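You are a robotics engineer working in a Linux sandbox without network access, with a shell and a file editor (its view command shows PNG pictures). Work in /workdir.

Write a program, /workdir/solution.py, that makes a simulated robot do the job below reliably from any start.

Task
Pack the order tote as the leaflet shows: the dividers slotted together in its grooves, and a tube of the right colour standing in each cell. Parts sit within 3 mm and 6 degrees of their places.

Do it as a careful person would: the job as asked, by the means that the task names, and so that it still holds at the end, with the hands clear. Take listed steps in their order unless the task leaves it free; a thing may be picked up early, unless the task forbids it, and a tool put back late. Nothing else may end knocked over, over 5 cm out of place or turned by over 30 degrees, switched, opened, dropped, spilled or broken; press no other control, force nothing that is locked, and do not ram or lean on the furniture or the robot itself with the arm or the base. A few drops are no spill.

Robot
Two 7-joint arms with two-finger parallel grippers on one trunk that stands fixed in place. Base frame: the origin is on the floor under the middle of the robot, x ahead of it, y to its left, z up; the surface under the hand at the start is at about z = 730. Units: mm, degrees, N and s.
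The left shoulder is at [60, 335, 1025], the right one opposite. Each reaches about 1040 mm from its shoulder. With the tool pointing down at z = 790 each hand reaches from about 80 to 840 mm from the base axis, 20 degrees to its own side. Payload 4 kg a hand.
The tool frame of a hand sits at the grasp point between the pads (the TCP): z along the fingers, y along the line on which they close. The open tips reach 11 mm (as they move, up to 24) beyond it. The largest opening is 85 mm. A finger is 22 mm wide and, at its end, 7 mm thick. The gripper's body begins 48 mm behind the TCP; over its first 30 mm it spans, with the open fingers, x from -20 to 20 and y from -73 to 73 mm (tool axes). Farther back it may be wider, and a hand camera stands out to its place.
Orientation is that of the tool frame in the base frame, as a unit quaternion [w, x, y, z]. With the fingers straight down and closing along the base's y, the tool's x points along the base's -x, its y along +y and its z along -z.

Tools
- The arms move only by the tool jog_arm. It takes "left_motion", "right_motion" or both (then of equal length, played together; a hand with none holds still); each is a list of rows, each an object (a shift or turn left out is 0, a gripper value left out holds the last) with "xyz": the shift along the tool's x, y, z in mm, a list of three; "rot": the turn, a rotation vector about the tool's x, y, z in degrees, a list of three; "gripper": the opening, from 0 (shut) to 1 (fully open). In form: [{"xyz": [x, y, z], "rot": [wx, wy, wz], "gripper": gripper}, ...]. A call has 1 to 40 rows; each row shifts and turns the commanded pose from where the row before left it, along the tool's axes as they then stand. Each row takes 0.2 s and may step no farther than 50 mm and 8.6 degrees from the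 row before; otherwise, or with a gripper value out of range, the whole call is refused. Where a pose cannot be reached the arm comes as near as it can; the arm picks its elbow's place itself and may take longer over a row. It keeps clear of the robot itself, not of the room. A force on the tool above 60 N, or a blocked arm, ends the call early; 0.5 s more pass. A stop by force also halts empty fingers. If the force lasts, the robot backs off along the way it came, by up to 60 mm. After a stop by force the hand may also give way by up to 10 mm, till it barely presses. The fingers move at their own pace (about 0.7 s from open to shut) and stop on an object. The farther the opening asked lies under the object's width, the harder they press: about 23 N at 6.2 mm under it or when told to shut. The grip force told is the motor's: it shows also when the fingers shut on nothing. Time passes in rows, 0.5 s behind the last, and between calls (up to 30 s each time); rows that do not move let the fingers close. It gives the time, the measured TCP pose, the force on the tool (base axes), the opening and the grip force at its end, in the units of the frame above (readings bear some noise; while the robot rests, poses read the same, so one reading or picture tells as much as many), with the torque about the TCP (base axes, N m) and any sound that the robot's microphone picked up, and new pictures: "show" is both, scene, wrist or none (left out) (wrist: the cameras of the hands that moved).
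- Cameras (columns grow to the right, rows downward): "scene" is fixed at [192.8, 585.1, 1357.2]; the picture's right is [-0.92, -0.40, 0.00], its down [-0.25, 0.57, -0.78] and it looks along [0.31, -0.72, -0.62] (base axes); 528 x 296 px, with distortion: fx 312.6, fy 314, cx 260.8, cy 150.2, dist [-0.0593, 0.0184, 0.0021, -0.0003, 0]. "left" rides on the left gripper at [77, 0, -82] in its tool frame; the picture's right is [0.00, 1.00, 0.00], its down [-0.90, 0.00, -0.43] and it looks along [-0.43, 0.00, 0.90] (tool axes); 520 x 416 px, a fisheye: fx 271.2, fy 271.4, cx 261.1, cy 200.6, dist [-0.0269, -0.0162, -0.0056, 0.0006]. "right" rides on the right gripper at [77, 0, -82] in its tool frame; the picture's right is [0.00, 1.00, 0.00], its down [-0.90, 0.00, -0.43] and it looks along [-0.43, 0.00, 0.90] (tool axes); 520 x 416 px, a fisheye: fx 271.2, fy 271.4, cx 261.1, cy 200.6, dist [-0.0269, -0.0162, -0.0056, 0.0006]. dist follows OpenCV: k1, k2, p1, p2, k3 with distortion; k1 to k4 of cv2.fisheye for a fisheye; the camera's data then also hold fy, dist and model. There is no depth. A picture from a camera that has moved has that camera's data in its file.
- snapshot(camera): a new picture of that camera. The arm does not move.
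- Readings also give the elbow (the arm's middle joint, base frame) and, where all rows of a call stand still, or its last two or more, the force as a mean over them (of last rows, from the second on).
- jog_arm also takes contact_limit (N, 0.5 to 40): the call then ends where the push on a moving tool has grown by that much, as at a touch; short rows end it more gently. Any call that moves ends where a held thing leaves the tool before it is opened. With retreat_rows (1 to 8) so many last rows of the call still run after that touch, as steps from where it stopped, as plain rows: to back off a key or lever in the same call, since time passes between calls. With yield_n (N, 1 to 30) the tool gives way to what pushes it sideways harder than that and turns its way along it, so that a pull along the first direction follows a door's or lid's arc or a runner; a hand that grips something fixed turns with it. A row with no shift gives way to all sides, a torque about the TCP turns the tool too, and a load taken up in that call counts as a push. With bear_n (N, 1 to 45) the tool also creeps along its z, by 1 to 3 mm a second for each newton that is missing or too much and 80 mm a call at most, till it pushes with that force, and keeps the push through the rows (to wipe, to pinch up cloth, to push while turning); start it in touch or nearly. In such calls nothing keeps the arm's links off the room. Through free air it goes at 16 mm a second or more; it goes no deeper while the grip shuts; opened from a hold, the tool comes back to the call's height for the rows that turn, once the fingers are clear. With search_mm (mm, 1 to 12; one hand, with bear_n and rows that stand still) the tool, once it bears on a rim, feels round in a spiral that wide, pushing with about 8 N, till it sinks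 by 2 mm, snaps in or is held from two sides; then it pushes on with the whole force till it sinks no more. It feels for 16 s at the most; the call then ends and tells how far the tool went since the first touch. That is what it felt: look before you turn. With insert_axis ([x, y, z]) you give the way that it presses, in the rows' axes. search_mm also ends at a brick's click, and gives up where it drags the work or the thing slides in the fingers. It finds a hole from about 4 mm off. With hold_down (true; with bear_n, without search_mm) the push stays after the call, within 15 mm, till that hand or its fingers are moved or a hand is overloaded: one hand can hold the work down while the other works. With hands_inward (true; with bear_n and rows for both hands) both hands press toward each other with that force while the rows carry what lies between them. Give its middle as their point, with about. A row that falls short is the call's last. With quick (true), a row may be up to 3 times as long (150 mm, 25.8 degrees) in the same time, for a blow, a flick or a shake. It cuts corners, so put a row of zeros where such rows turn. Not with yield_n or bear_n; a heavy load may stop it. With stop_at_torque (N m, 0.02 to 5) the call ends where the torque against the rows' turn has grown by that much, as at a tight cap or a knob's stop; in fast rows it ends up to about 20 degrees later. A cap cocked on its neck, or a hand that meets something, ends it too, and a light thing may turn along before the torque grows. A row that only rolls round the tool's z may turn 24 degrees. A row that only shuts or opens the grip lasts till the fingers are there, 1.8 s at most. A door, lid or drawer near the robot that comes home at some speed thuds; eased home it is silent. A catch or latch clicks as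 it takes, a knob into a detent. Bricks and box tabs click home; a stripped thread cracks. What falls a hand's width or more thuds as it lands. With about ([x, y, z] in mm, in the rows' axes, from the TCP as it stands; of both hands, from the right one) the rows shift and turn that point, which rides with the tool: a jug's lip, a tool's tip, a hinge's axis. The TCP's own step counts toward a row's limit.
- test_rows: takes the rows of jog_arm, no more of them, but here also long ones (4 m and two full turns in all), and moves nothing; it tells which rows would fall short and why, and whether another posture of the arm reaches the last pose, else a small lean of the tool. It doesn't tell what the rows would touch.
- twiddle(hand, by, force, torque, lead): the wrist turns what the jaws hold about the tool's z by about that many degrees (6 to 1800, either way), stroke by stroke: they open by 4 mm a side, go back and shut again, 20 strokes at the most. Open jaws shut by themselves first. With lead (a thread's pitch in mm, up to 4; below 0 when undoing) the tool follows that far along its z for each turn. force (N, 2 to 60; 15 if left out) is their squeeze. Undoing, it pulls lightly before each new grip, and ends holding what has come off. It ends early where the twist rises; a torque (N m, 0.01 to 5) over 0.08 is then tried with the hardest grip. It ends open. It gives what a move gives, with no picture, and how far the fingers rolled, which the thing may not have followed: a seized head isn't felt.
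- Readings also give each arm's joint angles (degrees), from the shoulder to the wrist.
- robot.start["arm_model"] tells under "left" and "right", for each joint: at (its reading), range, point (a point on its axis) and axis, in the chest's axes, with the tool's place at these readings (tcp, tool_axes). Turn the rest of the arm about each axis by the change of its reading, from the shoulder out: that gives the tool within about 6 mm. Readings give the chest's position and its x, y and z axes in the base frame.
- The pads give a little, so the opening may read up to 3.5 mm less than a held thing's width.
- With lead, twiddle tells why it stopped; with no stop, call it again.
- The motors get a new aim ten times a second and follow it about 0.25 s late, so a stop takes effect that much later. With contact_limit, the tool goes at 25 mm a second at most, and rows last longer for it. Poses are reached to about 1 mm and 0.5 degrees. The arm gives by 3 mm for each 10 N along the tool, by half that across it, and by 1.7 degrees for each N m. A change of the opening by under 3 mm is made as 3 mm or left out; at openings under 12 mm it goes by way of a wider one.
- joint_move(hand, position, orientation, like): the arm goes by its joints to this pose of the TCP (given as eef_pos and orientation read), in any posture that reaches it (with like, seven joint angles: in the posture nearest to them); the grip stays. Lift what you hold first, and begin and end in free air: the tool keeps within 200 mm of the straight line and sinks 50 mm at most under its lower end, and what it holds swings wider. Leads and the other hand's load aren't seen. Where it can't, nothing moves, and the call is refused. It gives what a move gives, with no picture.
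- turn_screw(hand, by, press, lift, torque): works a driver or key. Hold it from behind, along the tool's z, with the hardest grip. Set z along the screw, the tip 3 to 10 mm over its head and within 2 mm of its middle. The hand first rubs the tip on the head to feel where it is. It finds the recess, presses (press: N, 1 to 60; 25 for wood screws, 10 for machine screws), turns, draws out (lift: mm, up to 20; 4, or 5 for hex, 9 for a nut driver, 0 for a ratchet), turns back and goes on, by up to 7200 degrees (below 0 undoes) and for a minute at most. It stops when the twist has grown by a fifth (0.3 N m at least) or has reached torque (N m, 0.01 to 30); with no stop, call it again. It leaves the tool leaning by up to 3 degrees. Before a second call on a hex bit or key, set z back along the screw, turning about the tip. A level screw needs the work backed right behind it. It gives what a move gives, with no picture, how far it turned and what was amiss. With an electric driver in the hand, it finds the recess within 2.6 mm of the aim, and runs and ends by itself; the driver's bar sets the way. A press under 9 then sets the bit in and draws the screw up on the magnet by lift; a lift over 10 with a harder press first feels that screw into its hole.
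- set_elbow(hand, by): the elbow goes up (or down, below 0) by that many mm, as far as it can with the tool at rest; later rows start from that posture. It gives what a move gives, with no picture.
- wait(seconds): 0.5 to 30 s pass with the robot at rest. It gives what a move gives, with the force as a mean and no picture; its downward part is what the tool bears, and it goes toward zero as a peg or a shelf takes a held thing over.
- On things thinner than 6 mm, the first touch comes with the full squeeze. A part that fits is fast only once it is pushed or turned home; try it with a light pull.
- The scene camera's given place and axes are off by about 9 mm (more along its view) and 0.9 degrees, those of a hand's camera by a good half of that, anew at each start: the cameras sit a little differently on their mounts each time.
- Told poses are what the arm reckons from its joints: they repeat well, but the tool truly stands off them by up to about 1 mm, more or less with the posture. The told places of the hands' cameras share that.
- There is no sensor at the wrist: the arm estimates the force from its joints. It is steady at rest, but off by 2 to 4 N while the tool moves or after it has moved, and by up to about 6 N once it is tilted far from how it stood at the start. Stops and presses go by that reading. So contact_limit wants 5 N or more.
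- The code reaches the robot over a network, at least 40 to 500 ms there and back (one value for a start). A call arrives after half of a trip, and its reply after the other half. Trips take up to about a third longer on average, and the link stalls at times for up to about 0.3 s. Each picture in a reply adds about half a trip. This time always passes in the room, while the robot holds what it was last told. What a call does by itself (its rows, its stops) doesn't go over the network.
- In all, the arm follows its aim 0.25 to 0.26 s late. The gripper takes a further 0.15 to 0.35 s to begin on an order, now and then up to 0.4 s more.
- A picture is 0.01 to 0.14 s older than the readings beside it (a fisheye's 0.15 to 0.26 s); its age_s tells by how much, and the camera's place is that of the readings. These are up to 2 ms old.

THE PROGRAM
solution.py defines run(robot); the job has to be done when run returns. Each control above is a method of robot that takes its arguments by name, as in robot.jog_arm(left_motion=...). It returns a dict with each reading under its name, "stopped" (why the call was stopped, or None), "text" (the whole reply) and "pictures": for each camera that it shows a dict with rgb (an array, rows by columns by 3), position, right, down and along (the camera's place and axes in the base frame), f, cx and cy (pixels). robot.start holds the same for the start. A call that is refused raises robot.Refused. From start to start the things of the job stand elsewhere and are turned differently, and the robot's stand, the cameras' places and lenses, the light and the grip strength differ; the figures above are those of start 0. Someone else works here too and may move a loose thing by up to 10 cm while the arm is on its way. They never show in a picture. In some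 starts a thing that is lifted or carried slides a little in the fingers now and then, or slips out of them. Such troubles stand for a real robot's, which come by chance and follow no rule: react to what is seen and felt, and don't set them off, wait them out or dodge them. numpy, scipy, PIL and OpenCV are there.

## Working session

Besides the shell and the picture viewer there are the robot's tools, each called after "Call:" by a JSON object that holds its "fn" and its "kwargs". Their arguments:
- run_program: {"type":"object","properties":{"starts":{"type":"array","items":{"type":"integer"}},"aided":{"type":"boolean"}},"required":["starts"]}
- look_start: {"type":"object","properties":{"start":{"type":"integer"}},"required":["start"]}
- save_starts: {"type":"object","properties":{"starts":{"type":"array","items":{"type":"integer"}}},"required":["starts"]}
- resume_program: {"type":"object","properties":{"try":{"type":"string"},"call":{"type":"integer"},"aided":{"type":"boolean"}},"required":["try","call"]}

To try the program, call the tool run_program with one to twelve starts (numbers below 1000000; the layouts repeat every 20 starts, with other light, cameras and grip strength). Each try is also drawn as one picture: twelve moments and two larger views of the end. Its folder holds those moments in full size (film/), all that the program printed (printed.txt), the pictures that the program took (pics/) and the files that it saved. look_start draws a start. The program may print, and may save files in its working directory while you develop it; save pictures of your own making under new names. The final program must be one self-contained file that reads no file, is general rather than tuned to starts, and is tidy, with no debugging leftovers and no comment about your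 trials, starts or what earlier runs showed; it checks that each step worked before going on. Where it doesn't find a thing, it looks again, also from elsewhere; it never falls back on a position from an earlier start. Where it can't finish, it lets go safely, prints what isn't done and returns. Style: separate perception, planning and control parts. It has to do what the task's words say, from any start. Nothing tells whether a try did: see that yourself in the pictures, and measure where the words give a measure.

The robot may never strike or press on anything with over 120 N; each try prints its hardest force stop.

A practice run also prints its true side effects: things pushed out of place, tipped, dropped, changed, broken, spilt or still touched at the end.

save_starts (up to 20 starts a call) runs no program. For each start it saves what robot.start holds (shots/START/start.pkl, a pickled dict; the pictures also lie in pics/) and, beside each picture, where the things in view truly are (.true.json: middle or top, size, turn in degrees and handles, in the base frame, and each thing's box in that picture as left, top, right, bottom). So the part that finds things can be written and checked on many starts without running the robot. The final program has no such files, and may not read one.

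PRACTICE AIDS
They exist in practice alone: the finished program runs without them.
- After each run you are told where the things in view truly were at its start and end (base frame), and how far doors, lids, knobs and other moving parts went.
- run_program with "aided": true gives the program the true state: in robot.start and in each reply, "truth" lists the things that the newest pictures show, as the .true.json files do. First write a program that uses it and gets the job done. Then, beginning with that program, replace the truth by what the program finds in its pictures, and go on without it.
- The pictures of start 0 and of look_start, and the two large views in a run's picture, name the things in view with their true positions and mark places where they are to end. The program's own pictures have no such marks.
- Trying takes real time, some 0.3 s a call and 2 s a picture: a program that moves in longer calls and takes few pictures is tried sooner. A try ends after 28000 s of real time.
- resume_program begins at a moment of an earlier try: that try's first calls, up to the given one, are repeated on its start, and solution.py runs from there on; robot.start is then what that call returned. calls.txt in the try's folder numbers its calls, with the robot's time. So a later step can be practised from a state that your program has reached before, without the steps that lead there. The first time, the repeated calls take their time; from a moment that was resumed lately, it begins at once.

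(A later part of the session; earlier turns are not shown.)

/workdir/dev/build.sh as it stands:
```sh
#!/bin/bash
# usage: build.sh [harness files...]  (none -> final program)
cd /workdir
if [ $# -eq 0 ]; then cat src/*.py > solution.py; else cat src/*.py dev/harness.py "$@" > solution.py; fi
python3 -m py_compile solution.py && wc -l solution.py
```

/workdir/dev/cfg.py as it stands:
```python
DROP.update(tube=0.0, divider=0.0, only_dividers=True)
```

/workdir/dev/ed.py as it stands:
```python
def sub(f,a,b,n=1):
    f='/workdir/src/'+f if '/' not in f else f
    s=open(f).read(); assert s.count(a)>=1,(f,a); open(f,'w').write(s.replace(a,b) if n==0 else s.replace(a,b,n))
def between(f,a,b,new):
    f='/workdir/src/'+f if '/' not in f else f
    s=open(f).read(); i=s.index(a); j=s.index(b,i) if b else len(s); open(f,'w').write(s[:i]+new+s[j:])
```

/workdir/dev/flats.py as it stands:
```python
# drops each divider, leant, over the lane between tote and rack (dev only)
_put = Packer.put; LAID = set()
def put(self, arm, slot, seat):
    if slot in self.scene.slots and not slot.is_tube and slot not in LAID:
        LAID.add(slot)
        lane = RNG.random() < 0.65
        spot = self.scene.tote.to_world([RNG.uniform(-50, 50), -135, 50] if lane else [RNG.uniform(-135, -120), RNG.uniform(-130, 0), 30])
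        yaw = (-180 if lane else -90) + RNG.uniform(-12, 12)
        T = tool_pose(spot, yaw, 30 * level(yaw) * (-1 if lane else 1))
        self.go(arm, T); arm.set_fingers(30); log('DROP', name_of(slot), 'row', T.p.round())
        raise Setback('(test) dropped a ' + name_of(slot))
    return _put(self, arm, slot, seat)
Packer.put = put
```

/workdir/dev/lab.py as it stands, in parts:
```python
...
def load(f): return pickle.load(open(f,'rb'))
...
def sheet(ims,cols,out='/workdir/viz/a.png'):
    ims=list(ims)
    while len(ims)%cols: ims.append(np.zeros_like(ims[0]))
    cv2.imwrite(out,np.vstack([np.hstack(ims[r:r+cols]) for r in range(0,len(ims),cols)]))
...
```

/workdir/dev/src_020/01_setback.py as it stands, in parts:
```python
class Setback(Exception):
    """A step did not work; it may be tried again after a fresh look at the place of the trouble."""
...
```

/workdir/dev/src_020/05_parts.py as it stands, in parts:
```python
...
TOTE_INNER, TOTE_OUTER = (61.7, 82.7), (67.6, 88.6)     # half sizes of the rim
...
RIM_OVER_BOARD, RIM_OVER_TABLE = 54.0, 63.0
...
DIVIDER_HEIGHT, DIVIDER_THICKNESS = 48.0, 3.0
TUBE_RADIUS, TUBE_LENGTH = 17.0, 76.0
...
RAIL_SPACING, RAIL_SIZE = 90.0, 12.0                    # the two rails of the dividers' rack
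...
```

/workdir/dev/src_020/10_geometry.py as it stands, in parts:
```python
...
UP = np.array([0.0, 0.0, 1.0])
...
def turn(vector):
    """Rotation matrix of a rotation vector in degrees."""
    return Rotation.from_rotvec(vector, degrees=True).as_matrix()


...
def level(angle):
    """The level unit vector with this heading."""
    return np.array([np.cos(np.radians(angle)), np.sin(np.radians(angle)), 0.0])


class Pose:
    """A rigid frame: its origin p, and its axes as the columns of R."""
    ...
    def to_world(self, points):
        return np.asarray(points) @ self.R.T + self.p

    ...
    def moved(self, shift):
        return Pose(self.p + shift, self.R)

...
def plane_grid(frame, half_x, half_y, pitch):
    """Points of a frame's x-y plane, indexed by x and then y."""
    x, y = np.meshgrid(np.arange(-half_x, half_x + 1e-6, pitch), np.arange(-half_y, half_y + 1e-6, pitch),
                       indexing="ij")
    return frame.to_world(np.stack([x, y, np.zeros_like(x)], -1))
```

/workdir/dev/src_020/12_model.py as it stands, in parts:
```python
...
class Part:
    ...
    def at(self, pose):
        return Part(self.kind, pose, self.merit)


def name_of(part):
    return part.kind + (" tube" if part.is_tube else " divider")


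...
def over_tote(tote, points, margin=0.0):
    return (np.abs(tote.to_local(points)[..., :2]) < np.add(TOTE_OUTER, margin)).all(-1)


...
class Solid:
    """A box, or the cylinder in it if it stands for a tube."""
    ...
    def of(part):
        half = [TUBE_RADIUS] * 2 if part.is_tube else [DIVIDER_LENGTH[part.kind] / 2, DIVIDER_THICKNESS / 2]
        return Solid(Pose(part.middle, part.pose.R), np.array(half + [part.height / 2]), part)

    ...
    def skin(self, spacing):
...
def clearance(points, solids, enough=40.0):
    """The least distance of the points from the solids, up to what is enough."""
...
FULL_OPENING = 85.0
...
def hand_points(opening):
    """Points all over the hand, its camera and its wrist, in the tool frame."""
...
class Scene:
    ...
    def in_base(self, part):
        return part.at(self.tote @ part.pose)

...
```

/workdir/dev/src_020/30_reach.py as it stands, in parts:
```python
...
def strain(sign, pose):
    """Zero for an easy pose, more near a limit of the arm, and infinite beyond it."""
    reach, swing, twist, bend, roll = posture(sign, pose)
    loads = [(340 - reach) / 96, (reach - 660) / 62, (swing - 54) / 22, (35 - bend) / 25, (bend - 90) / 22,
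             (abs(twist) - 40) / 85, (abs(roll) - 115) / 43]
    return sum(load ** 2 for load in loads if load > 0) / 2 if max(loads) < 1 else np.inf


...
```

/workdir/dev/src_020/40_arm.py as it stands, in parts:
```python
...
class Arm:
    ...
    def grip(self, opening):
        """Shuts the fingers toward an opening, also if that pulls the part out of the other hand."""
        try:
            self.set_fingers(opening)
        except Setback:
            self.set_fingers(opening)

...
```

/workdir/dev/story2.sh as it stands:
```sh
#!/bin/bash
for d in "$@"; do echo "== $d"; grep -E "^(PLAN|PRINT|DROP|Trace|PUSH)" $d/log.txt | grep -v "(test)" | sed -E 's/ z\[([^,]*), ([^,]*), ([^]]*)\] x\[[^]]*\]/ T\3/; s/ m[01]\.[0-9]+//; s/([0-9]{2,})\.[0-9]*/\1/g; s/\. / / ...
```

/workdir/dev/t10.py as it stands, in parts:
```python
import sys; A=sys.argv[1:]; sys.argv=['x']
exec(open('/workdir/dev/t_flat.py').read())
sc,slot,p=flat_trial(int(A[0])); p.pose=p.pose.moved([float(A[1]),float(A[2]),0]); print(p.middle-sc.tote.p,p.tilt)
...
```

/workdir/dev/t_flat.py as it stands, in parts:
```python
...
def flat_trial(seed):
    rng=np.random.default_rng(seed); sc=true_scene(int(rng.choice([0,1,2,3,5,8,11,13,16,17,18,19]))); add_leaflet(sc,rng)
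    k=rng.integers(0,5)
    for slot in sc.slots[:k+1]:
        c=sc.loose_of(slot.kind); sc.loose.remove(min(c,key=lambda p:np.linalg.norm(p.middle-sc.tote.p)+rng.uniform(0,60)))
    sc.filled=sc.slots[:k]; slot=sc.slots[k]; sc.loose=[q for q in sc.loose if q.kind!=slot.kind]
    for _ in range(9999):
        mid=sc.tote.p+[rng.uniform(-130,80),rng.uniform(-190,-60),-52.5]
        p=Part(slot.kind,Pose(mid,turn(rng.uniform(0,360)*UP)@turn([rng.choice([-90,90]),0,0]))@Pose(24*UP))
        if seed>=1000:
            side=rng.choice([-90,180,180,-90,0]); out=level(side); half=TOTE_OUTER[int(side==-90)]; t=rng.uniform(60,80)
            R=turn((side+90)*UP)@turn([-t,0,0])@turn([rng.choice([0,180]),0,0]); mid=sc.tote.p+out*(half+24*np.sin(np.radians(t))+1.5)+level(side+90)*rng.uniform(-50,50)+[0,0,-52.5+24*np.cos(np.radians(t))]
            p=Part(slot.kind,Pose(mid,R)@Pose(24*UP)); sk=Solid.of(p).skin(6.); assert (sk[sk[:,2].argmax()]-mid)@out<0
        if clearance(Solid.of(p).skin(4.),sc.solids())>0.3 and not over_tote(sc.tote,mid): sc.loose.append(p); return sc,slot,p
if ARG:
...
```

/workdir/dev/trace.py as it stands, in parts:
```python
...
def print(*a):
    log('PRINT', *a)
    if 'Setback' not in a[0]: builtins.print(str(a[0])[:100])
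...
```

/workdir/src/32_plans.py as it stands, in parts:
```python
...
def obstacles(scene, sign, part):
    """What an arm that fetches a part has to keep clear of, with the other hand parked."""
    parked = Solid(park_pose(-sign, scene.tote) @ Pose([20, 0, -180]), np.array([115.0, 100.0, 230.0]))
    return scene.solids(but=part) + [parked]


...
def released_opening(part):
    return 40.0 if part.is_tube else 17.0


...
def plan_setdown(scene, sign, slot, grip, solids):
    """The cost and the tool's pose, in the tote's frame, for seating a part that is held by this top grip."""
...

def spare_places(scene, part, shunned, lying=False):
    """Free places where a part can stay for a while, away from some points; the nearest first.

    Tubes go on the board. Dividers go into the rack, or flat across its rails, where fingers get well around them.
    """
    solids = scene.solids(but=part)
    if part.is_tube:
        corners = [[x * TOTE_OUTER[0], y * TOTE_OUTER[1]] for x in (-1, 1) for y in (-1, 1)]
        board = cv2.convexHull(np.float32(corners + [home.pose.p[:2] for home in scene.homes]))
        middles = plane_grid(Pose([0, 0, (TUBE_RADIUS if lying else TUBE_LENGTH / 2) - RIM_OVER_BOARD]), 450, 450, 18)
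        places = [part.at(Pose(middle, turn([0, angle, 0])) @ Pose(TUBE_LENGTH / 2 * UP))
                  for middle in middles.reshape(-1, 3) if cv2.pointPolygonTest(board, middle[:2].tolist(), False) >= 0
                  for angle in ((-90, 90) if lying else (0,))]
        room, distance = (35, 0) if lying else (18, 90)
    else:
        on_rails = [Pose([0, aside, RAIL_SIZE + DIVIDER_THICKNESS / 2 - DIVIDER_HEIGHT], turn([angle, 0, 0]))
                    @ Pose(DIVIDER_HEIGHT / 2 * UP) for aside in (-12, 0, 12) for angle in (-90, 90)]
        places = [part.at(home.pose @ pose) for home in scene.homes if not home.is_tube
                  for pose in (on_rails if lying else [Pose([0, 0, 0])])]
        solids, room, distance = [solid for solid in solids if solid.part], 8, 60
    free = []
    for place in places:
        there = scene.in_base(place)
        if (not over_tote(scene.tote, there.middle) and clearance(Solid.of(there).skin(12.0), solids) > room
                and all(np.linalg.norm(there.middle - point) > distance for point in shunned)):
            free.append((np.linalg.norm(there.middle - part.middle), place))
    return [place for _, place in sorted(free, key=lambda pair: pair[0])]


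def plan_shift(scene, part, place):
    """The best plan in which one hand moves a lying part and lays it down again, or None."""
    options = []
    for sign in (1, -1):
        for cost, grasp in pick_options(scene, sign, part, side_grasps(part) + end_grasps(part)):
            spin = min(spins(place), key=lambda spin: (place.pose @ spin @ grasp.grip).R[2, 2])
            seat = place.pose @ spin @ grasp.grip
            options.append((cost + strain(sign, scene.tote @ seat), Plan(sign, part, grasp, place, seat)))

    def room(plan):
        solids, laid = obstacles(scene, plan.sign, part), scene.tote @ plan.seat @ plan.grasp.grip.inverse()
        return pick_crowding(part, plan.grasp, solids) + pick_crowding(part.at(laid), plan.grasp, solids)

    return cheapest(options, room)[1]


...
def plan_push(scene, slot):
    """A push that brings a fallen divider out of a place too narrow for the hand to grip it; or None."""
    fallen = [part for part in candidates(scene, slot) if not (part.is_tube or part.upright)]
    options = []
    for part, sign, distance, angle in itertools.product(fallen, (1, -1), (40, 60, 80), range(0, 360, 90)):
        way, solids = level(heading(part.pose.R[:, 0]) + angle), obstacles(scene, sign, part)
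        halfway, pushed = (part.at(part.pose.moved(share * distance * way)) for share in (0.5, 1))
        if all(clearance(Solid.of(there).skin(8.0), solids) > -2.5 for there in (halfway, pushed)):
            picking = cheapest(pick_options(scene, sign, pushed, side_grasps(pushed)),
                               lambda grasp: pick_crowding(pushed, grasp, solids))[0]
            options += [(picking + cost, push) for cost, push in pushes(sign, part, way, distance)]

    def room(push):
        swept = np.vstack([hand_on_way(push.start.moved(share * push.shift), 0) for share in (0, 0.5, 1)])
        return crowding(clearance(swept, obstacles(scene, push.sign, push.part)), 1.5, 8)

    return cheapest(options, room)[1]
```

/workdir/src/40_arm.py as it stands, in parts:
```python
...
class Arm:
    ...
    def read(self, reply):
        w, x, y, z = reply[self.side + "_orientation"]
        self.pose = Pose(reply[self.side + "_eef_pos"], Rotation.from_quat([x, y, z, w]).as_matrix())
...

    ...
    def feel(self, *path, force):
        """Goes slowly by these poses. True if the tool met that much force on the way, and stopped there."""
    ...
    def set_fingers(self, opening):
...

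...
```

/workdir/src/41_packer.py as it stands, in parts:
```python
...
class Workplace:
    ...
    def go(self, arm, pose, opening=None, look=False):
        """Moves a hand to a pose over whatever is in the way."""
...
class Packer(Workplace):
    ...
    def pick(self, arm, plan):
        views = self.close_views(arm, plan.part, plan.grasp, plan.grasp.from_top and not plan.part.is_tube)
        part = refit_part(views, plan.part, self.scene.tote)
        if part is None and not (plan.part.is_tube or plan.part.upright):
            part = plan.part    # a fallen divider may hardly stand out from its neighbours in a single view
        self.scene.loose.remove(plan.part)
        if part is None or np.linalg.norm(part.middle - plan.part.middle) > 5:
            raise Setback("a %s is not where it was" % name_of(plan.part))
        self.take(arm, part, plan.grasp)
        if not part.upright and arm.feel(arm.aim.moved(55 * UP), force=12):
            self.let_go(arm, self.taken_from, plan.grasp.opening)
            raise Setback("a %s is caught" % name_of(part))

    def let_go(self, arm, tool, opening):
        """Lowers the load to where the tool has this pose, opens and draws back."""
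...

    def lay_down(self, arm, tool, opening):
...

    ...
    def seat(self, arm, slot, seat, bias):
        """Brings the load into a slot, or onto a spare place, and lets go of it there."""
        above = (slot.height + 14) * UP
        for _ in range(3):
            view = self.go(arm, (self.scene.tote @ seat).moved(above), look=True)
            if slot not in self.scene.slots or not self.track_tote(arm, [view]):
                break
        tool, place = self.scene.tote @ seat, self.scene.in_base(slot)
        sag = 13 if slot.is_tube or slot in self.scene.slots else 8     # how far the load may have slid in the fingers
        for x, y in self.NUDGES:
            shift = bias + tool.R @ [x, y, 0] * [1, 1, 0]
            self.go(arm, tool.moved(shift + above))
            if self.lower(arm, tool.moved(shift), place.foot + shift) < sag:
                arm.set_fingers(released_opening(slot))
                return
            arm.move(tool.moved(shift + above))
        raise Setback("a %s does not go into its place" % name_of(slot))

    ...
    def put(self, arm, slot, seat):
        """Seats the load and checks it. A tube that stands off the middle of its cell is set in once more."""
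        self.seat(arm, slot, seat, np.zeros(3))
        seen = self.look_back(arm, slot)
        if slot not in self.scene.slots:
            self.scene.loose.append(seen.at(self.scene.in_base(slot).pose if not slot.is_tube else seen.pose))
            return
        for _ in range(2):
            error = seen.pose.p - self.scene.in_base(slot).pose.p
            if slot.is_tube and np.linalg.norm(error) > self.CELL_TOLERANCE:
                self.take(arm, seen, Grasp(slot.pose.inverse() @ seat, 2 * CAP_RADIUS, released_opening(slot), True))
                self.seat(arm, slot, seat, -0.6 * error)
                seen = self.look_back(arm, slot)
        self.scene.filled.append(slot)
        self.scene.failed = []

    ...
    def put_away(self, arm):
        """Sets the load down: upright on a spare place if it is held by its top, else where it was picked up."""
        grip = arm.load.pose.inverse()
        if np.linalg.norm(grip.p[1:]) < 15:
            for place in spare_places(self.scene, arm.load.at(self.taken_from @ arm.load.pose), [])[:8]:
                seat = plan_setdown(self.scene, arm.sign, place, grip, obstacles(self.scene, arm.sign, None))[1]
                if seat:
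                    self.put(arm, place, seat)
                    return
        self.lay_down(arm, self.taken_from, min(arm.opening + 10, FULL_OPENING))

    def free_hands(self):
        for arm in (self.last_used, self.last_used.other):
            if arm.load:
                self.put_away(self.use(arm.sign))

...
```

```bash
cd /workdir && L=runs/024_start511/log.txt; sed -n '155,192p' $L | cut -c1-150 | sed -E 's/ J \[.*\] E \[[^]]*\]//'; grep "^TOTE" $L | head -5; sed -n '340,356p' $L | sed -E 's/ J \[.*\] E \[[^]]*\]//' | cut -c1-130
```

```text
  #112 r t280 [ 410.9 -165.6  888.3] y-178 [12.  7. -0.] o59.2 F [-1. -1.  3.]  
  #113 r t283 [ 450.5 -112.6  877. ] y123 [ 0.  4. -0.] o59.2 F [-0.  0.  1.]  
  #114 r set_elbow t284 [ 451.2 -113.1  877.2] y123 [ 0.  4. -0.] o59.2 F [-0. -1.  2.]  
  #115 r t286 [469.1 -89.9 847.9] y97 [-4.  4.  0.] o59.2 F [-1. -1.  2.] PIC pick 
REFIT pick long[456.8 -53.2 746.4] z[0.99, 0.12, -0.07] x[-0.13, 0.99, -0.08] m0.88 => [0.3 2.1 0. ] m0.86
  #116 r t288 [468.4 -86.5 847.6] y97 [-5.  3.  0.] o59.2 F [-2. -1.  1.]  
  #117 r t289 [465.8 -86.9 807.3] y97 [-5.  3.  0.] o59.2 F [-2.  0.  2.]  
  #118 r t292 [462.6 -87.3 760.9] y97 [-5.  3.  0.] o59.2 F [-2. -1.  2.]  STOP  row 11 (right hand
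  #119 r t293 [462.9 -87.2 762.7] y97 [-5.  3.  0.] o59.2 F [-1. -1.  2.]  
  #120 r t295 [462.9 -87.2 762.7] y97 [-5.  3.  0.] o48.0 F [-1. -1.  2.]  
  #121 r t298 [462.1 -87.2 817.9] y97 [-5.  3.  0.] o48.0 F [-1. -1. -2.]  
  #122 r set_elbow t300 [462.3 -87.4 817.9] y97 [-5.  3.  0.] o48.0 F [-1. -1. -2.]  
  #123 r t303 [461.  -34.8 863.6] y130 [24. 12. -0.] o48.0 F [ 1. -2.  3.]  
  #124 r t306 [458.8  24.3 901.4] y167 [56. 22. -0.] o48.0 F [ 1. -3.  3.]  
  #125 r set_elbow t308 [459.3  24.2 901.5] y167 [56. 22. -0.] o48.0 F [ 1. -1.  4.]  
  #126 r t310 [459.5  76.3 935.8] y-160 [84. 30. -0.] o48.0 F [ 4. -2.  3.]  
  #127 l t313 [ 391.1  272.5 1039.8] y153  o85.2 F [-0.  0. -1.]  
  #128 l t315 [ 385.4  107.1 1047.4] y-160  o85.2 F [ 1. -1. -1.] PIC hand_over 
  #129 l t317 [ 412.8   31.6 1049.1] y-160  o85.2 F [ 2. -1. -0.] PIC hand_over 
  #130 l t319 [ 403.1   60.3 1048.4] y-160 [ 5.  2. -0.] o25.2 F [ 2. -2. -1.]  
  #131 l t320 [402.3  63.7 994.8] y-160 [ 5.  2. -0.] o25.2 F [ 0. -0.  0.]  
  #132 l t323 [401.3  66.9 963.2] y-160 [ 5.  2. -0.] o25.2 F [ 2. -0. -0.]  
  #133 l t324 [401.3  66.9 963.5] y-160 [ 4.  2. -0.] o2.8 F [ 1.  0. -0.]  
  #134 r t327 [459.1  76.4 935.5] y-160 [84. 31. -0.] o68.8 F [ 2. -2.  4.]  
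  #135 r t328 [488.4  -4.  935.7] y-160 [84. 31. -0.] o68.8 F [ 2. -3.  3.]  
  #136 r set_elbow t330 [488.3  -3.5 935.8] y-160 [84. 31. -0.] o68.8 F [ 3. -2.  3.]  
  #137 r t332 [ 456.6 -123.7  969.4] y-136 [55. 20. -0.] o68.8 F [ 2. -4.  4.]  
  #138 r t334 [ 425.8 -242.6 1002.9] y-111 [25.  9. -0.] o68.8 F [ 0. -2.  3.]  
  #139 r t336 [ 397.9 -344.  1031.7] y-90  o68.8 F [-0. -1.  2.]  
  #140 l set_elbow t338 [401.4  66.8 963.6] y-160 [ 5.  2. -0.] o2.8 F [-0. -0. -2.]  
  #141 l t341 [557.3 -53.2 859.9] y-179 [29. -0.  0.] o2.8 F [-0. -0. -2.]  
  #142 l t342 [557.2 -53.4 860.1] y-179 [29. -0.  0.] o2.8 F [-0. -0. -2.]  
  #143 l t343 [557.1 -53.5 858.5] y-179 [29. -0.  0.] o2.8 F [-0. -1. -2.]  
  #144 l t344 [557.1 -53.6 858.7] y-179 [29. -0.  0.] o2.8 F [-0. -1. -2.]  
  #145 l t346 [557.  -53.4 857.4] y-179 [29. -0.  0.] o2.8 F [-1. -1. -1.]  
  #146 l t347 [557.1 -53.4 857.6] y-179 [29. -0.  0.] o2.8 F [-1. -1. -1.]  
PRINT Setback: the left hand cannot reach [565. -60. 843.].
  #147 l t349 [479.1   7.2 937.3] y-165  o2.8 F [ 1. -0. -1.]  
TOTE inspect None
TOTE put [540.3  75.6 793. ]
TOTE inspect None
TOTE seat [540.4  77.5 793. ]
TOTE put None
  #237 r t580 [ 461.2 -144.3  971.7] y125 [51. 19. -0.] o68.8 F [ 2. -2.  3.]  
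  #238 r t583 [ 438.8 -216.2  992.9] y177 [33. 12. -0.] o68.8 F [ 2. -3.  3.]  
  #239 r t586 [ 416.2 -288.4 1013.5] y-131 [15.  5. -0.] o68.8 F [-1.  0.  2.]  
  #240 r t588 [ 398.5 -343.7 1030.6] y-90  o68.8 F [-0. -1.  1.]  
  #241 l set_elbow t589 [417.8  72.4 963.1] y-161 [ 6.  2. -0.] o2.8 F [ 2. -1. -2.]  
  #242 l t592 [472.4  75.1 903.9] y134 [ 2.  1. -0.] o2.8 F [-0. -1. -1.]  
  #243 l t594 [515.2  77.1 857.2] y84  o2.8 F [ 1. -2.  0.] PIC seat 
  #244 l t596 [516.   77.5 857.5] y84  o2.8 F [-1. -2. -0.]  
  #245 l t599 [515.3  78.1 807.1] y84  o2.8 F [-0. -0.  1.]  
  #246 l t601 [517.2  76.5 804. ] y84  o3.2 F [ 0. -0.  1.]  STOP  row 4 (left hand): the force on the tool changed by as much as 
  #247 l t602 [517.2  76.5 803.9] y83  o16.8 F [ 0. -1.  0.]  
  #248 l t604 [516.2  77.  889.5] y83  o16.8 F [2. 1. 0.]  
  #249 l t606 [556.2  72.3 889.1] y83  o85.2 F [-1.  1. -1.] PIC put 
  #250 l t607 [477.1  81.2 888.2] y83  o85.2 F [ 2.  0. -1.] PIC put 
TOTE put [540.3  75.6 793. ]
REFIT put long[519.5  78.  767. ] m1.00 => [0.3 0.8 9.7] m0.94
PRINT Setback: a long divider does not stand where it was put.
```

```bash
cd /workdir && L=runs/024_start511/log.txt; sed -n '192,209p' $L | sed -E 's/ J \[.*\] E \[[^]]*\]//' | cut -c1-110; rm -f viz/a.png; python3 - <<'EOF'
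exec(open('/workdir/dev/lab.py').read())
fs=sorted(glob.glob(f'/workdir/runs/024_start511/v*.pkl')); pick=[f for f in fs if 100<int(os.path.basename(f)[1:4])<166]
print([os.path.basename(f)[:-4] for f in pick])
for f in pick:
    p=load(f); print(os.path.basename(f)[:4],[(np.round(t['centre']).tolist(),t.get('tilt'),t.get('yaw')) for t in (p.get('truth') or []) if 'long' in t['name']])
ims=[cv2.resize(np.ascontiguousarray(load(f)['rgb'][20:330,100:420,::-1]),None,fx=1.4,fy=1.4,interpolation=cv2.INTER_CUBIC) for f in pick[-6:]]
sheet(ims,3)
EOF
```

```text
  #147 l t349 [479.1   7.2 937.3] y-165  o2.8 F [ 1. -0. -1.]  
  #148 l t351 [ 401.    67.  1017.6] y-160 [ 4.  2. -0.] o2.8 F [ 1.  0. -1.]  
  #149 l t355 [400.8  67.  962.5] y-160 [ 4.  2. -0.] o2.8 F [ 1.  0. -2.]  
  #150 l t356 [401.2  67.1 962.5] y-160 [ 4.  2. -0.] o12.8 F [ 0.  0. -2.]  
  #151 l t358 [ 403.8   60.9 1047.8] y-160 [ 4.  2. -0.] o12.8 F [ 1.  1. -2.]  
INSPECT [539.  75. 793.]
  #152 l t361 [535.3  99.1 929.3] y-150 [-9.  9.  0.] o85.2 F [1. 1. 0.] PIC inspect 
  #153 l t363 [410.7  98.  910.9] y-150 [-9. -9.  0.] o85.2 F [-1.  0. -0.] PIC inspect 
  #154 l t366 [415.3  28.  897.2] y-180 [ 18. -18.   0.] o85.2 F [ 1. -0. -2.] PIC inspect 
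  #155 l set_elbow t367 [415.4  27.8 897.3] y-180 [ 18. -18.   0.] o85.2 F [ 1. -1. -2.]  
  #156 l t370 [546.9 -38.1 911.7] y-150  o85.2 F [-0. -0. -2.] PIC inspect 
TOTE inspect None
  #157 l t372 [515.2  78.5 995.9] y-150  o85.2 F [ 1. -0.  0.] PIC inspect 
REFIT inspect long[514.7  79.1 767. ] m1.00 => None
REFIT inspect short[540.1 118.6 767. ] m1.00 => None
REFIT inspect short[535.6  76.9 767. ] m1.00 => None
REFIT inspect short[531.1  35.1 767. ] m1.00 => None
ODD long[381.4  58.  740.8] z[0.34, -0.94, 0.01] x[0.94, 0.34, 0.11] m0.85 || TRUE long[555.  76. 773.] t5 y-9
['v102_r_inspect', 'v103_r_inspect', 'v104_r_inspect', 'v105_r_inspect', 'v106_r_inspect', 'v107_r_inspect', 'v109_r_inspect', 'v111_r_inspect', 'v115_r_pick', 'v128_l_hand_over', 'v129_l_hand_over', 'v152_l_inspect', 'v153_l_inspect', 'v154_l_inspect', 'v156_l_inspect', 'v157_l_inspect', 'v158_l_inspect', 'v159_l_inspect', 'v161_l_inspect', 'v162_l_inspect', 'v165_r_inspect']
v102 [([562.0, 76.0, 767.0], 0, -90.0), ([458.0, -51.0, 747.0], 91, -83.0)]
v103 [([562.0, 76.0, 767.0], 0, -90.0), ([458.0, -51.0, 747.0], 91, -83.0)]
v104 [([562.0, 76.0, 767.0], 0, -90.0), ([458.0, -51.0, 747.0], 91, -83.0)]
v105 [([562.0, 76.0, 767.0], 0, -90.0), ([458.0, -51.0, 747.0], 91, -83.0)]
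v106 [([562.0, 76.0, 767.0], 0, -90.0), ([458.0, -51.0, 747.0], 91, -83.0)]
v107 [([562.0, 76.0, 767.0], 0, -90.0), ([458.0, -51.0, 747.0], 91, -83.0)]
v109 [([562.0, 76.0, 767.0], 0, -90.0), ([458.0, -51.0, 747.0], 91, -83.0)]
v111 [([562.0, 76.0, 767.0], 0, -90.0), ([458.0, -51.0, 747.0], 91, -83.0)]
v115 [([562.0, 76.0, 767.0], 0, -90.0), ([458.0, -51.0, 747.0], 91, -83.0)]
v128 [([555.0, 76.0, 773.0], 5, -96.0), ([419.0, 77.0, 935.0], 4, 20.0)]
v129 [([555.0, 76.0, 773.0], 5, -96.0), ([420.0, 76.0, 935.0], 4, 20.0)]
v152 [([555.0, 76.0, 773.0], 5, -96.0), ([383.0, 58.0, 743.0], 88, 20.0)]
v153 [([555.0, 76.0, 773.0], 5, -96.0), ([383.0, 58.0, 743.0], 88, 20.0)]
v154 [([555.0, 76.0, 773.0], 5, -96.0), ([383.0, 58.0, 743.0], 88, 20.0)]
v156 [([555.0, 76.0, 773.0], 5, -96.0), ([383.0, 58.0, 743.0], 88, 20.0)]
v157 [([555.0, 76.0, 773.0], 5, -96.0), ([383.0, 58.0, 743.0], 88, 20.0)]
v158 [([555.0, 76.0, 773.0], 5, -96.0), ([383.0, 58.0, 743.0], 88, 20.0)]
v159 [([555.0, 76.0, 773.0], 5, -96.0), ([383.0, 58.0, 743.0], 88, 20.0)]
v161 [([555.0, 76.0, 773.0], 5, -96.0), ([383.0, 58.0, 743.0], 88, 20.0)]
v162 [([555.0, 76.0, 773.0], 5, -96.0), ([383.0, 58.0, 743.0], 88, 20.0)]
v165 [([555.0, 76.0, 773.0], 5, -96.0), ([383.0, 58.0, 743.0], 88, 20.0)]
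```

View /workdir/viz/a.png

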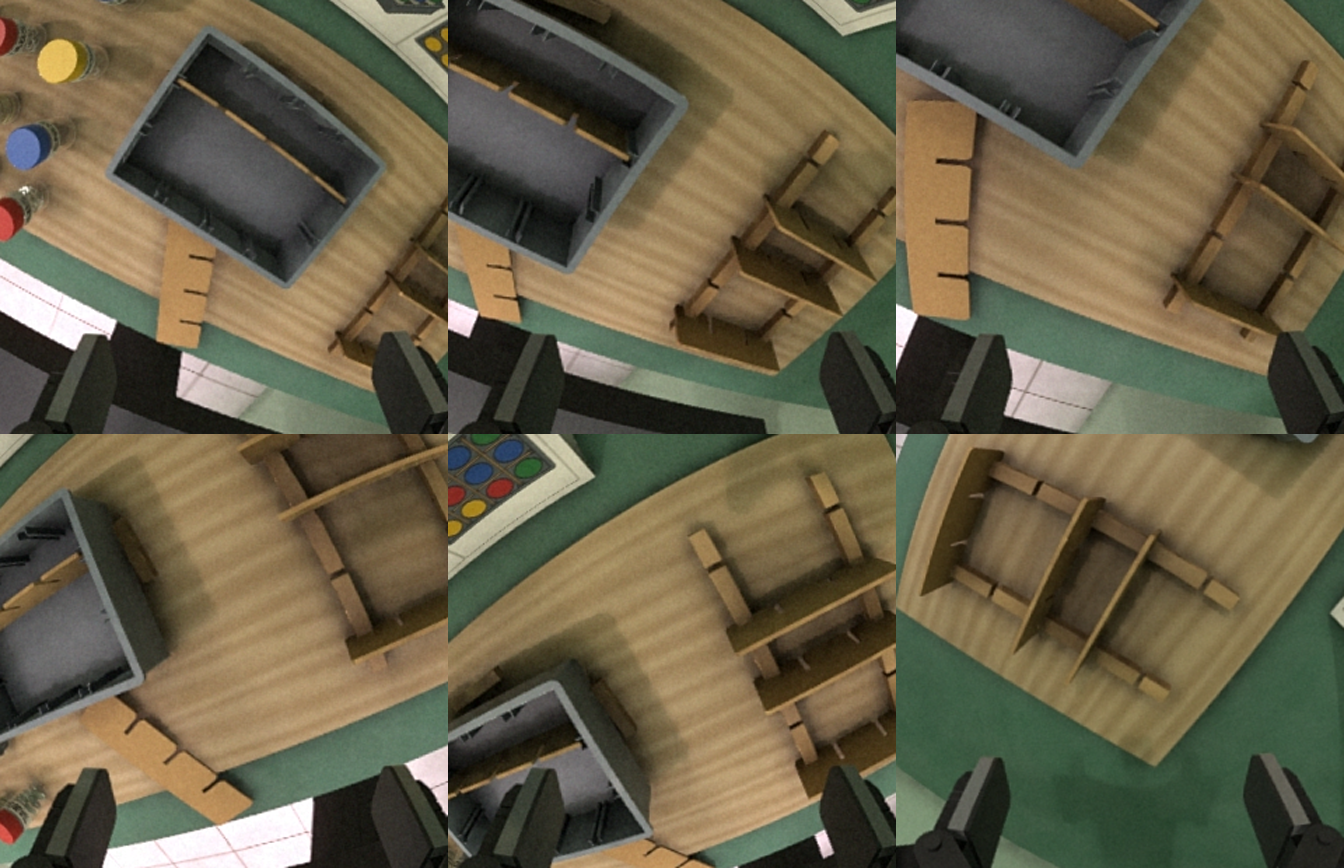

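```bash
cd /workdir; L=runs/024_start510/log.txt; n=$(grep -n "^PLAN -1 short\[ 452" $L | cut -d: -f1); sed -n "$((n-3)),$((n+24))p" $L | sed -E 's/ J \[.*\] E \[[^]]*\]//; s/STOP.*/STOP/' | cut -c1-150; tail -n +$n $L | grep -E "^(PRINT|ODD|REFIT put|PLAN)" | head -9 | cut -c1-170
```

```text
REFIT inspect short[ 490.6 -117.2  767. ] m1.00 => None
ODD short[ 452.8 -249.5  763. ] m0.57 || TRUE short[ 453. -248.  771.] t8 y87
SCENE filled 2 missing [] loose 15
PLAN -1 short[ 452.8 -249.5  763. ] m0.57 -> short [ 0. 42. -2.] open 25 grip [0. 0. 4.] 
  #302 r t676 [ 474.6 -273.1  889.8] y-117 [ 6. 17. -0.] o85.1 F [-0.  1.  1.]  
  #303 r t679 [ 481.2 -265.2  885.8] y-174 [ 4. 11. -0.] o85.1 F [-1.  1.  1.]  
  #304 r set_elbow t681 [ 481.4 -265.1  885.6] y-174 [ 4. 11. -0.] o85.1 F [ 0.  1. -0.]  
  #305 r t683 [ 488.2 -257.9  879.4] y129 [ 2.  4. -0.] o85.1 F [-2.  1.  0.]  
  #306 r t685 [ 492.8 -251.9  876.3] y87  o85.1 F [-0.  2.  0.] PIC pick 
  #307 r t687 [ 412.9 -246.7  875.9] y87  o85.1 F [1. 1. 0.] PIC pick 
REFIT pick short[ 452.8 -249.5  763. ] m0.57 => [-2.  2.  0.] m0.57
  #308 r t688 [ 451.1 -248.4  875.7] y85  o25.2 F [0. 0. 0.]  
  #309 r t690 [ 450.4 -248.2  822.5] y85  o25.2 F [-1.  0.  2.]  
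  #310 r t692 [ 450.5 -248.6  790.4] y85  o25.2 F [-0.  2.  1.]  
  #311 r t693 [ 450.4 -248.6  790.5] y85  o3.0 F [-0.  2.  1.]  
  #312 r t696 [ 475.  -122.9  861.9] y140  o3.0 F [-1. -0.  1.]  
  #313 r t698 [492.  -34.2 855.8] y179  o3.0 F [-1.  2.  1.] PIC seat 
  #314 r t700 [490.9 -32.2 857.5] y-180  o3.0 F [0. 0. 1.]  
  #315 r t703 [489.8 -32.1 812.3] y180  o3.0 F [0. 1. 2.]  STOP
  #316 r t704 [489.6 -32.  856.3] y-180  o3.0 F [0. 1. 0.]  
  #317 r t705 [489.6 -32.1 856. ] y180  o3.0 F [0. 1. 0.]  
  #318 r t708 [490.2 -31.4 812.3] y180  o3.0 F [0. 2. 2.]  STOP
  #319 r t709 [490.  -31.3 856.7] y-180  o3.0 F [-1.  1.  2.]  
  #320 r t710 [492.1 -32.1 856.5] y180  o3.0 F [-1.  2.  1.]  
  #321 r t712 [493.2 -31.6 825.6] y180  o3.0 F [-1.  1.  1.]  STOP
  #322 r t713 [492.2 -31.9 857.2] y-180  o3.0 F [-0.  0.  1.]  
  #323 r t714 [487.3 -31.2 857.2] y-180  o3.0 F [0. 2. 0.]  
  #324 r t717 [488.3 -31.6 812.3] y180  o3.0 F [0. 0. 2.]  STOP
PLAN -1 short[ 452.8 -249.5  763. ] m0.57 -> short [ 0. 42. -2.] open 25 grip [0. 0. 4.] 
PRINT Setback: a short divider does not go into its place.
PRINT Setback: a short divider does not go into its place.
REFIT put short[ 410.6 -325.1  763. ] m0.57 => [-0.5  7.   0.4] m0.62
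PRINT Setback: a short divider does not stand where it was put.
ODD  || TRUE 
ODD  || TRUE 
ODD  || TRUE 
ODD  || TRUE 
```

```bash
cd /workdir && python3 - <<'EOF'
exec(open('dev/ed.py').read())
between('32_plans.py','def spare_places(','def plan_shift(','''def board_places(scene, part, lying):
    """The places on the board, between the things that stood on it, with room around a part."""
    corners = [[x * TOTE_OUTER[0], y * TOTE_OUTER[1]] for x in (-1, 1) for y in (-1, 1)]
    board = cv2.convexHull(np.float32(corners + [home.pose.p[:2] for home in scene.homes]))
    middles = plane_grid(Pose([0, 0, (TUBE_RADIUS if lying else part.height / 2) - RIM_OVER_BOARD]), 450, 450, 18)
    places = [part.at(Pose(middle, turn(turned)) @ Pose(part.height / 2 * UP))
              for middle in middles.reshape(-1, 3) if cv2.pointPolygonTest(board, middle[:2].tolist(), False) >= 0
              for turned in (([0, -90, 0], [0, 90, 0]) if lying else (90 * UP,))]
    solids, room = scene.solids(but=part), 35 if lying else 18
    return [place for place in places if not over_tote(scene.tote, scene.in_base(place).middle)
            and clearance(Solid.of(scene.in_base(place)).skin(12.0), solids) > room]


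def rack_places(scene, divider, lying):
    """The free places in the rack; or flat across its rails, where fingers get well around a divider."""
    on_rails = [Pose([0, aside, RAIL_SIZE + DIVIDER_THICKNESS / 2 - DIVIDER_HEIGHT], turn([angle, 0, 0]))
                @ Pose(DIVIDER_HEIGHT / 2 * UP) for aside in (-12, 0, 12) for angle in (-90, 90)]
    places = [divider.at(home.pose @ pose) for home in scene.homes if not home.is_tube
              for pose in (on_rails if lying else [Pose([0, 0, 0])])]
    solids = [solid for solid in scene.solids(but=divider) if solid.part]
    return [place for place in places if clearance(Solid.of(scene.in_base(place)).skin(12.0), solids) > 8]


def spare_places(scene, part, shunned, lying=False):
    """Places in the tote's frame where a part can stay for a while, away from some points; the nearest first."""
    def distance(place, point):
        return np.linalg.norm(scene.in_base(place).middle - point)

    places = (board_places if part.is_tube else rack_places)(scene, part, lying)
    least = 0 if lying else 90 if part.is_tube else 60
    return sorted((place for place in places if all(distance(place, point) > least for point in shunned)),
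                  key=lambda place: distance(place, part.middle))


def plan_put_away(scene, sign, part, grip):
    """A spare place, or else any free one on the board, and the seat there for a part that is held by its top."""
    solids = obstacles(scene, sign, None)
    for place in itertools.chain(spare_places(scene, part, [])[:8], board_places(scene, part, False)):
        seat = plan_setdown(scene, sign, place, grip, solids)[1]
        if seat:
            return place, seat
    raise Setback("there is no place to put down a %s" % name_of(part))


def plan_lift(scene, tool, load, opening):
    """A way up from a pick that eases a fallen part off whatever it lies against."""
    points, solids = tool.to_world(np.vstack([hand_points(round(opening)), Solid.of(load).skin(8.0)])), scene.solids()
    shifts = [np.zeros(3)] + [6 * level(angle) for angle in range(0, 360, 45)]
    shift = max(shifts, key=lambda shift: clearance(points + shift + 15 * UP, solids, 4.0) - 0.3 * shift.any())
    return [tool.moved(shift + height * UP) for height in (15, 55)]


''')
sub('32_plans.py','''        halfway, pushed = (part.at(part.pose.moved(share * distance * way)) for share in (0.5, 1))
        if all(clearance(Solid.of(there).skin(8.0), solids) > -2.5 for there in (halfway, pushed)):
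''','''        plate, pushed = Solid.of(part), part.at(part.pose.moved(distance * way))
        core = Solid(plate.frame, plate.half_size - [0, 1, 7]).skin(5.0)    # its edges may slide along things
        if all(clearance(core + share * distance * way, solids) > 0 for share in (0.5, 1)):
''')
between('41_packer.py','''        if np.linalg.norm(grip.p[1:]) < 15:''','    def free_hands','''        if np.linalg.norm(grip.p[1:]) < 15:
            self.put(arm, *plan_put_away(self.scene, arm.sign, arm.load.at(self.taken_from @ arm.load.pose), grip))
        else:
            self.lay_down(arm, self.taken_from, min(arm.opening + 10, FULL_OPENING))

''')
sub('41_packer.py','arm.feel(arm.aim.moved(55 * UP), force=12)','arm.feel(*plan_lift(self.scene, arm.aim, arm.load, arm.opening), force=12)')
sub('41_packer.py','''        raise Setback("a %s does not go into its place" % name_of(slot))''','''        if slot not in self.scene.slots:
            self.let_go(arm, tool, released_opening(slot))
        raise Setback("a %s does not go into its place" % name_of(slot))''')
sub('/workdir/dev/flats.py','''        self.go(arm, T); arm.set_fingers(30)''','''        if strain(arm.sign, T) > 0.5: return _put(self, arm, slot, seat)
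        self.go(arm, T); arm.set_fingers(30)''')
sub('/workdir/dev/t_flat.py','out*(half+24*np.sin(np.radians(t))+1.5)','out*(half+24*np.sin(np.radians(t))-2.5)')
sub('/workdir/dev/t_flat.py','if clearance(Solid.of(p).skin(4.),sc.solids())>0.3','if clearance(Solid.of(p).skin(4.),sc.solids())>(0.3 if seed<1000 else -3)')
sub('/workdir/dev/t_flat.py','t=rng.uniform(60,80)','t=75')
EOF
(timeout 580 python3 dev/t_flat.py 1000 1024 | grep -E "push|NONE|ok") & (timeout 580 python3 dev/t_fall.py tube 0 25); wait
```

```text
ok 24 of 24
1000 short [  17. -109.] yaw 0 push[50.  0.  0.] Rshift31/46 RH 7s
1001 short [-88.  14.] yaw 90 push[ 0. 70.  0.] Rshift31/-46 RH 18s
1002 long [-88.  15.] yaw 90 push[ 0. 50.  0.] Rshift79/-56 RH 11s
1003 long [ 88. -28.] yaw -90 push[ -0. -50.   0.] Rshift91/-56 RH 11s
1004 long [-88. -14.] yaw 90 push[ -0. -50.   0.] Rshift79/74 RH 9s
1006 long [-88. -27.] yaw 90 push[ -0. -50.   0.] Rshift79/56 RH 11s
1007 long [-88. -32.] yaw 90 push[ -0. -50.   0.] Rshift79/56 RH 10s
1008 long [-88.  31.] yaw 90 NONE 4s
1011 long [-88.  13.] yaw 90 push[ 0. 50.  0.] Rshift79/-65 RH 10s
1013 short [88. 44.] yaw -90 NONE 4s
1014 short [-88. -10.] yaw 90 push[ -0. -70.   0.] Lshift-113/46 RH 17s
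1017 short [-88.  43.] yaw 90 NONE 4s
1018 short [ -18. -109.] yaw 0 push[-50.   0.   0.] Rshift31/-46 RH 14s
1019 long [-88.   3.] yaw 90 push[ 0. 70.  0.] Rshift31/-56 RH 11s
1020 short [  12. -109.] yaw 0 push[50.  0.  0.] Rshift79/46 RH 7s
1022 long [ -11. -109.] yaw 0 push[-50.   0.   0.] Rshift79/-56 RH 9s
ok 21 of 24
```

```bash
cd /workdir && dev/build.sh dev/trace.py dev/drops.py dev/cfg.py dev/flats.py
```

```text
2317 solution.py
```

Call:
{"fn": "run_program", "kwargs": {"starts": [511,513,516,518], "aided": true}}

```text
start 511: the program ran to its end; ended at 659 s after 242 calls; force stops 0; side effects: none; picture: runs/025_start511/film.png
truly, at the start (base frame, mm): long divider middle [460.0, -175.0, 763.0], turned -90.0 degrees; long divider middle [595.0, -175.0, 763.0], turned -90.0 degrees; short divider middle [415.0, -175.0, 763.0], turned -90.0 degrees; short divider middle [505.0, -175.0, 763.0], turned -90.0 degrees; short divider middle [550.0, -175.0, 763.0], turned -90.0 degrees; red capped tube middle [610.0, 375.0, 777.0], turned -42.0 degrees; red capped tube middle [470.0, 376.0, 777.0], turned -55.0 degrees; blue capped tube middle [469.0, 238.0, 777.0], turned -34.0 degrees; green capped tube middle [469.0, 306.0, 777.0], turned -77.0 degrees; yellow capped tube middle [542.0, 239.0, 777.0], turned -70.0 degrees; red capped tube middle [540.0, 310.0, 777.0], turned -91.0 degrees; blue capped tube middle [612.0, 240.0, 777.0], turned -108.0 degrees; blue capped tube middle [610.0, 309.0, 777.0], turned -73.0 degrees; yellow capped tube middle [400.0, 374.0, 777.0], turned -118.0 degrees; yellow capped tube middle [540.0, 374.0, 777.0], turned -69.0 degrees; red capped tube middle [399.0, 240.0, 777.0], turned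 -67.0 degrees
truly, at the end (base frame, mm): long divider middle [562.0, 77.0, 767.0], turned -90.0 degrees; long divider middle [441.0, 0.0, 745.0], turned -90.0 degrees; short divider middle [415.0, -175.0, 763.0], turned -90.0 degrees; short divider middle [505.0, -175.0, 763.0], turned -90.0 degrees; short divider middle [550.0, -175.0, 763.0], turned -90.0 degrees; red capped tube middle [610.0, 375.0, 777.0], turned -42.0 degrees; red capped tube middle [470.0, 376.0, 777.0], turned -55.0 degrees; blue capped tube middle [469.0, 238.0, 777.0], turned -34.0 degrees; green capped tube middle [469.0, 306.0, 777.0], turned -77.0 degrees; yellow capped tube middle [542.0, 239.0, 777.0], turned -70.0 degrees; red capped tube middle [540.0, 310.0, 777.0], turned -91.0 degrees; blue capped tube middle [612.0, 240.0, 777.0], turned -108.0 degrees; blue capped tube middle [610.0, 309.0, 777.0], turned -73.0 degrees; yellow capped tube middle [400.0, 374.0, 777.0], turned -118.0 degrees; yellow capped tube middle [540.0, 374.0, 777.0], turned -69.0 degrees; red capped tube middle [399.0, 240.0, 777.0], turned -67.0 degrees
Stopped: a long divider could not be brought into its place.
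Not finished. Still to be packed: long divider, short divider, short divider, short divider.

start 513: the program ran to its end; ended at 551 s after 205 calls; force stops 0; side effects: none; picture: runs/025_start513/film.png
truly, at the start (base frame, mm): long divider middle [360.0, -225.0, 763.0], turned -90.0 degrees; long divider middle [495.0, -225.0, 763.0], turned -90.0 degrees; short divider middle [315.0, -225.0, 763.0], turned -90.0 degrees; short divider middle [405.0, -225.0, 763.0], turned -90.0 degrees; short divider middle [450.0, -225.0, 763.0], turned -90.0 degrees; red capped tube middle [613.0, 278.0, 768.0], turned 84.0 degrees; red capped tube middle [370.0, 326.0, 777.0], turned -55.0 degrees; blue capped tube middle [369.0, 188.0, 777.0], turned -34.0 degrees; green capped tube middle [369.0, 256.0, 777.0], turned -77.0 degrees; yellow capped tube middle [432.0, 158.0, 777.0], turned 46.0 degrees; red capped tube middle [440.0, 259.0, 777.0], turned -91.0 degrees; blue capped tube middle [512.0, 190.0, 777.0], turned -108.0 degrees; blue capped tube middle [510.0, 259.0, 777.0], turned -73.0 degrees; yellow capped tube middle [300.0, 324.0, 777.0], turned -118.0 degrees; yellow capped tube middle [440.0, 324.0, 777.0], turned -69.0 degrees; red capped tube middle [299.0, 190.0, 777.0], turned -67.0 degrees
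truly, at the end (base frame, mm): long divider middle [461.0, 26.0, 767.0], turned -90.0 degrees; long divider middle [486.0, -85.0, 747.0], turned -180.0 degrees; short divider middle [315.0, -225.0, 763.0], turned -90.0 degrees; short divider middle [405.0, -225.0, 763.0], turned -90.0 degrees; short divider middle [450.0, -225.0, 763.0], turned -90.0 degrees; red capped tube middle [613.0, 278.0, 768.0], turned 84.0 degrees; red capped tube middle [370.0, 326.0, 777.0], turned -55.0 degrees; blue capped tube middle [369.0, 188.0, 777.0], turned -34.0 degrees; green capped tube middle [369.0, 256.0, 777.0], turned -77.0 degrees; yellow capped tube middle [432.0, 158.0, 777.0], turned 46.0 degrees; red capped tube middle [440.0, 259.0, 777.0], turned -91.0 degrees; blue capped tube middle [512.0, 190.0, 777.0], turned -108.0 degrees; blue capped tube middle [510.0, 259.0, 777.0], turned -73.0 degrees; yellow capped tube middle [300.0, 324.0, 777.0], turned -118.0 degrees; yellow capped tube middle [440.0, 324.0, 777.0], turned -69.0 degrees; red capped tube middle [299.0, 190.0, 777.0], turned -67.0 degrees
Stopped: a long divider could not be brought into its place.
Not finished. Still to be packed: long divider, short divider, short divider, short divider.

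start 516: the program ran to its end; ended at 1023 s after 441 calls; force stops 0; side effects: none; picture: runs/025_start516/film.png
truly, at the start (base frame, mm): long divider middle [360.0, -375.0, 763.0], turned -90.0 degrees; long divider middle [495.0, -375.0, 763.0], turned -90.0 degrees; short divider middle [315.0, -375.0, 763.0], turned -90.0 degrees; short divider middle [405.0, -375.0, 763.0], turned -90.0 degrees; short divider middle [450.0, -375.0, 763.0], turned -90.0 degrees; red capped tube middle [619.0, 201.0, 768.0], turned 99.0 degrees; red capped tube middle [370.0, 176.0, 777.0], turned -55.0 degrees; blue capped tube middle [369.0, 38.0, 777.0], turned -34.0 degrees; green capped tube middle [369.0, 106.0, 777.0], turned -77.0 degrees; yellow capped tube middle [442.0, 39.0, 777.0], turned -70.0 degrees; red capped tube middle [440.0, 110.0, 777.0], turned -91.0 degrees; blue capped tube middle [512.0, 40.0, 777.0], turned -108.0 degrees; blue capped tube middle [510.0, 109.0, 777.0], turned -73.0 degrees; yellow capped tube middle [300.0, 174.0, 777.0], turned -118.0 degrees; yellow capped tube middle [440.0, 174.0, 777.0], turned -69.0 degrees; red capped tube middle [299.0, 40.0, 777.0], turned -67.0 degrees
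truly, at the end (base frame, mm): long divider middle [460.0, -125.0, 767.0], turned -91.0 degrees; long divider middle [418.0, -125.0, 767.0], turned 89.0 degrees; short divider middle [439.0, -125.0, 767.0], turned -1.0 degrees; short divider middle [440.0, -83.0, 767.0], turned -1.0 degrees; short divider middle [508.0, -253.0, 740.0], turned -3.0 degrees; red capped tube middle [619.0, 201.0, 768.0], turned 99.0 degrees; red capped tube middle [370.0, 176.0, 777.0], turned -55.0 degrees; blue capped tube middle [369.0, 38.0, 777.0], turned -34.0 degrees; green capped tube middle [369.0, 106.0, 777.0], turned -77.0 degrees; yellow capped tube middle [442.0, 39.0, 777.0], turned -70.0 degrees; red capped tube middle [440.0, 110.0, 777.0], turned -91.0 degrees; blue capped tube middle [512.0, 40.0, 777.0], turned -108.0 degrees; blue capped tube middle [510.0, 109.0, 777.0], turned -73.0 degrees; yellow capped tube middle [300.0, 174.0, 777.0], turned -118.0 degrees; yellow capped tube middle [440.0, 174.0, 777.0], turned -69.0 degrees; red capped tube middle [299.0, 40.0, 777.0], turned -67.0 degrees
Stopped: a short divider could not be brought into its place.
Not finished. Still to be packed: short divider.

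start 518: the program ran to its end; ended at 1284 s after 547 calls; force stops 0; side effects: none; picture: runs/025_start518/film.png
truly, at the start (base frame, mm): long divider middle [410.0, -375.0, 763.0], turned -90.0 degrees; long divider middle [545.0, -375.0, 763.0], turned -90.0 degrees; short divider middle [365.0, -375.0, 763.0], turned -90.0 degrees; short divider middle [455.0, -375.0, 763.0], turned -90.0 degrees; short divider middle [500.0, -375.0, 763.0], turned -90.0 degrees; red capped tube middle [560.0, 175.0, 777.0], turned -42.0 degrees; red capped tube middle [420.0, 176.0, 777.0], turned -55.0 degrees; blue capped tube middle [419.0, 38.0, 777.0], turned -34.0 degrees; green capped tube middle [419.0, 106.0, 777.0], turned -77.0 degrees; yellow capped tube middle [492.0, 39.0, 777.0], turned -70.0 degrees; red capped tube middle [490.0, 110.0, 777.0], turned -91.0 degrees; blue capped tube middle [562.0, 40.0, 777.0], turned -108.0 degrees; blue capped tube middle [560.0, 109.0, 777.0], turned -73.0 degrees; yellow capped tube middle [350.0, 174.0, 777.0], turned -118.0 degrees; yellow capped tube middle [490.0, 174.0, 777.0], turned -69.0 degrees; red capped tube middle [349.0, 40.0, 777.0], turned -67.0 degrees
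truly, at the end (base frame, mm): long divider middle [470.0, -125.0, 767.0], turned 90.0 degrees; long divider middle [512.0, -125.0, 767.0], turned -90.0 degrees; short divider middle [491.0, -125.0, 767.0], turned 0.0 degrees; short divider middle [491.0, -167.0, 767.0], turned 180.0 degrees; short divider middle [491.0, -82.0, 767.0], turned 0.0 degrees; red capped tube middle [560.0, 175.0, 777.0], turned -42.0 degrees; red capped tube middle [420.0, 176.0, 777.0], turned -55.0 degrees; blue capped tube middle [419.0, 38.0, 777.0], turned -34.0 degrees; green capped tube middle [419.0, 106.0, 777.0], turned -77.0 degrees; yellow capped tube middle [492.0, 39.0, 777.0], turned -70.0 degrees; red capped tube middle [490.0, 110.0, 777.0], turned -91.0 degrees; blue capped tube middle [562.0, 40.0, 777.0], turned -108.0 degrees; blue capped tube middle [560.0, 109.0, 777.0], turned -73.0 degrees; yellow capped tube middle [350.0, 174.0, 777.0], turned -118.0 degrees; yellow capped tube middle [490.0, 174.0, 777.0], turned -69.0 degrees; red capped tube middle [349.0, 40.0, 777.0], turned -67.0 degrees
The tote is packed.
```

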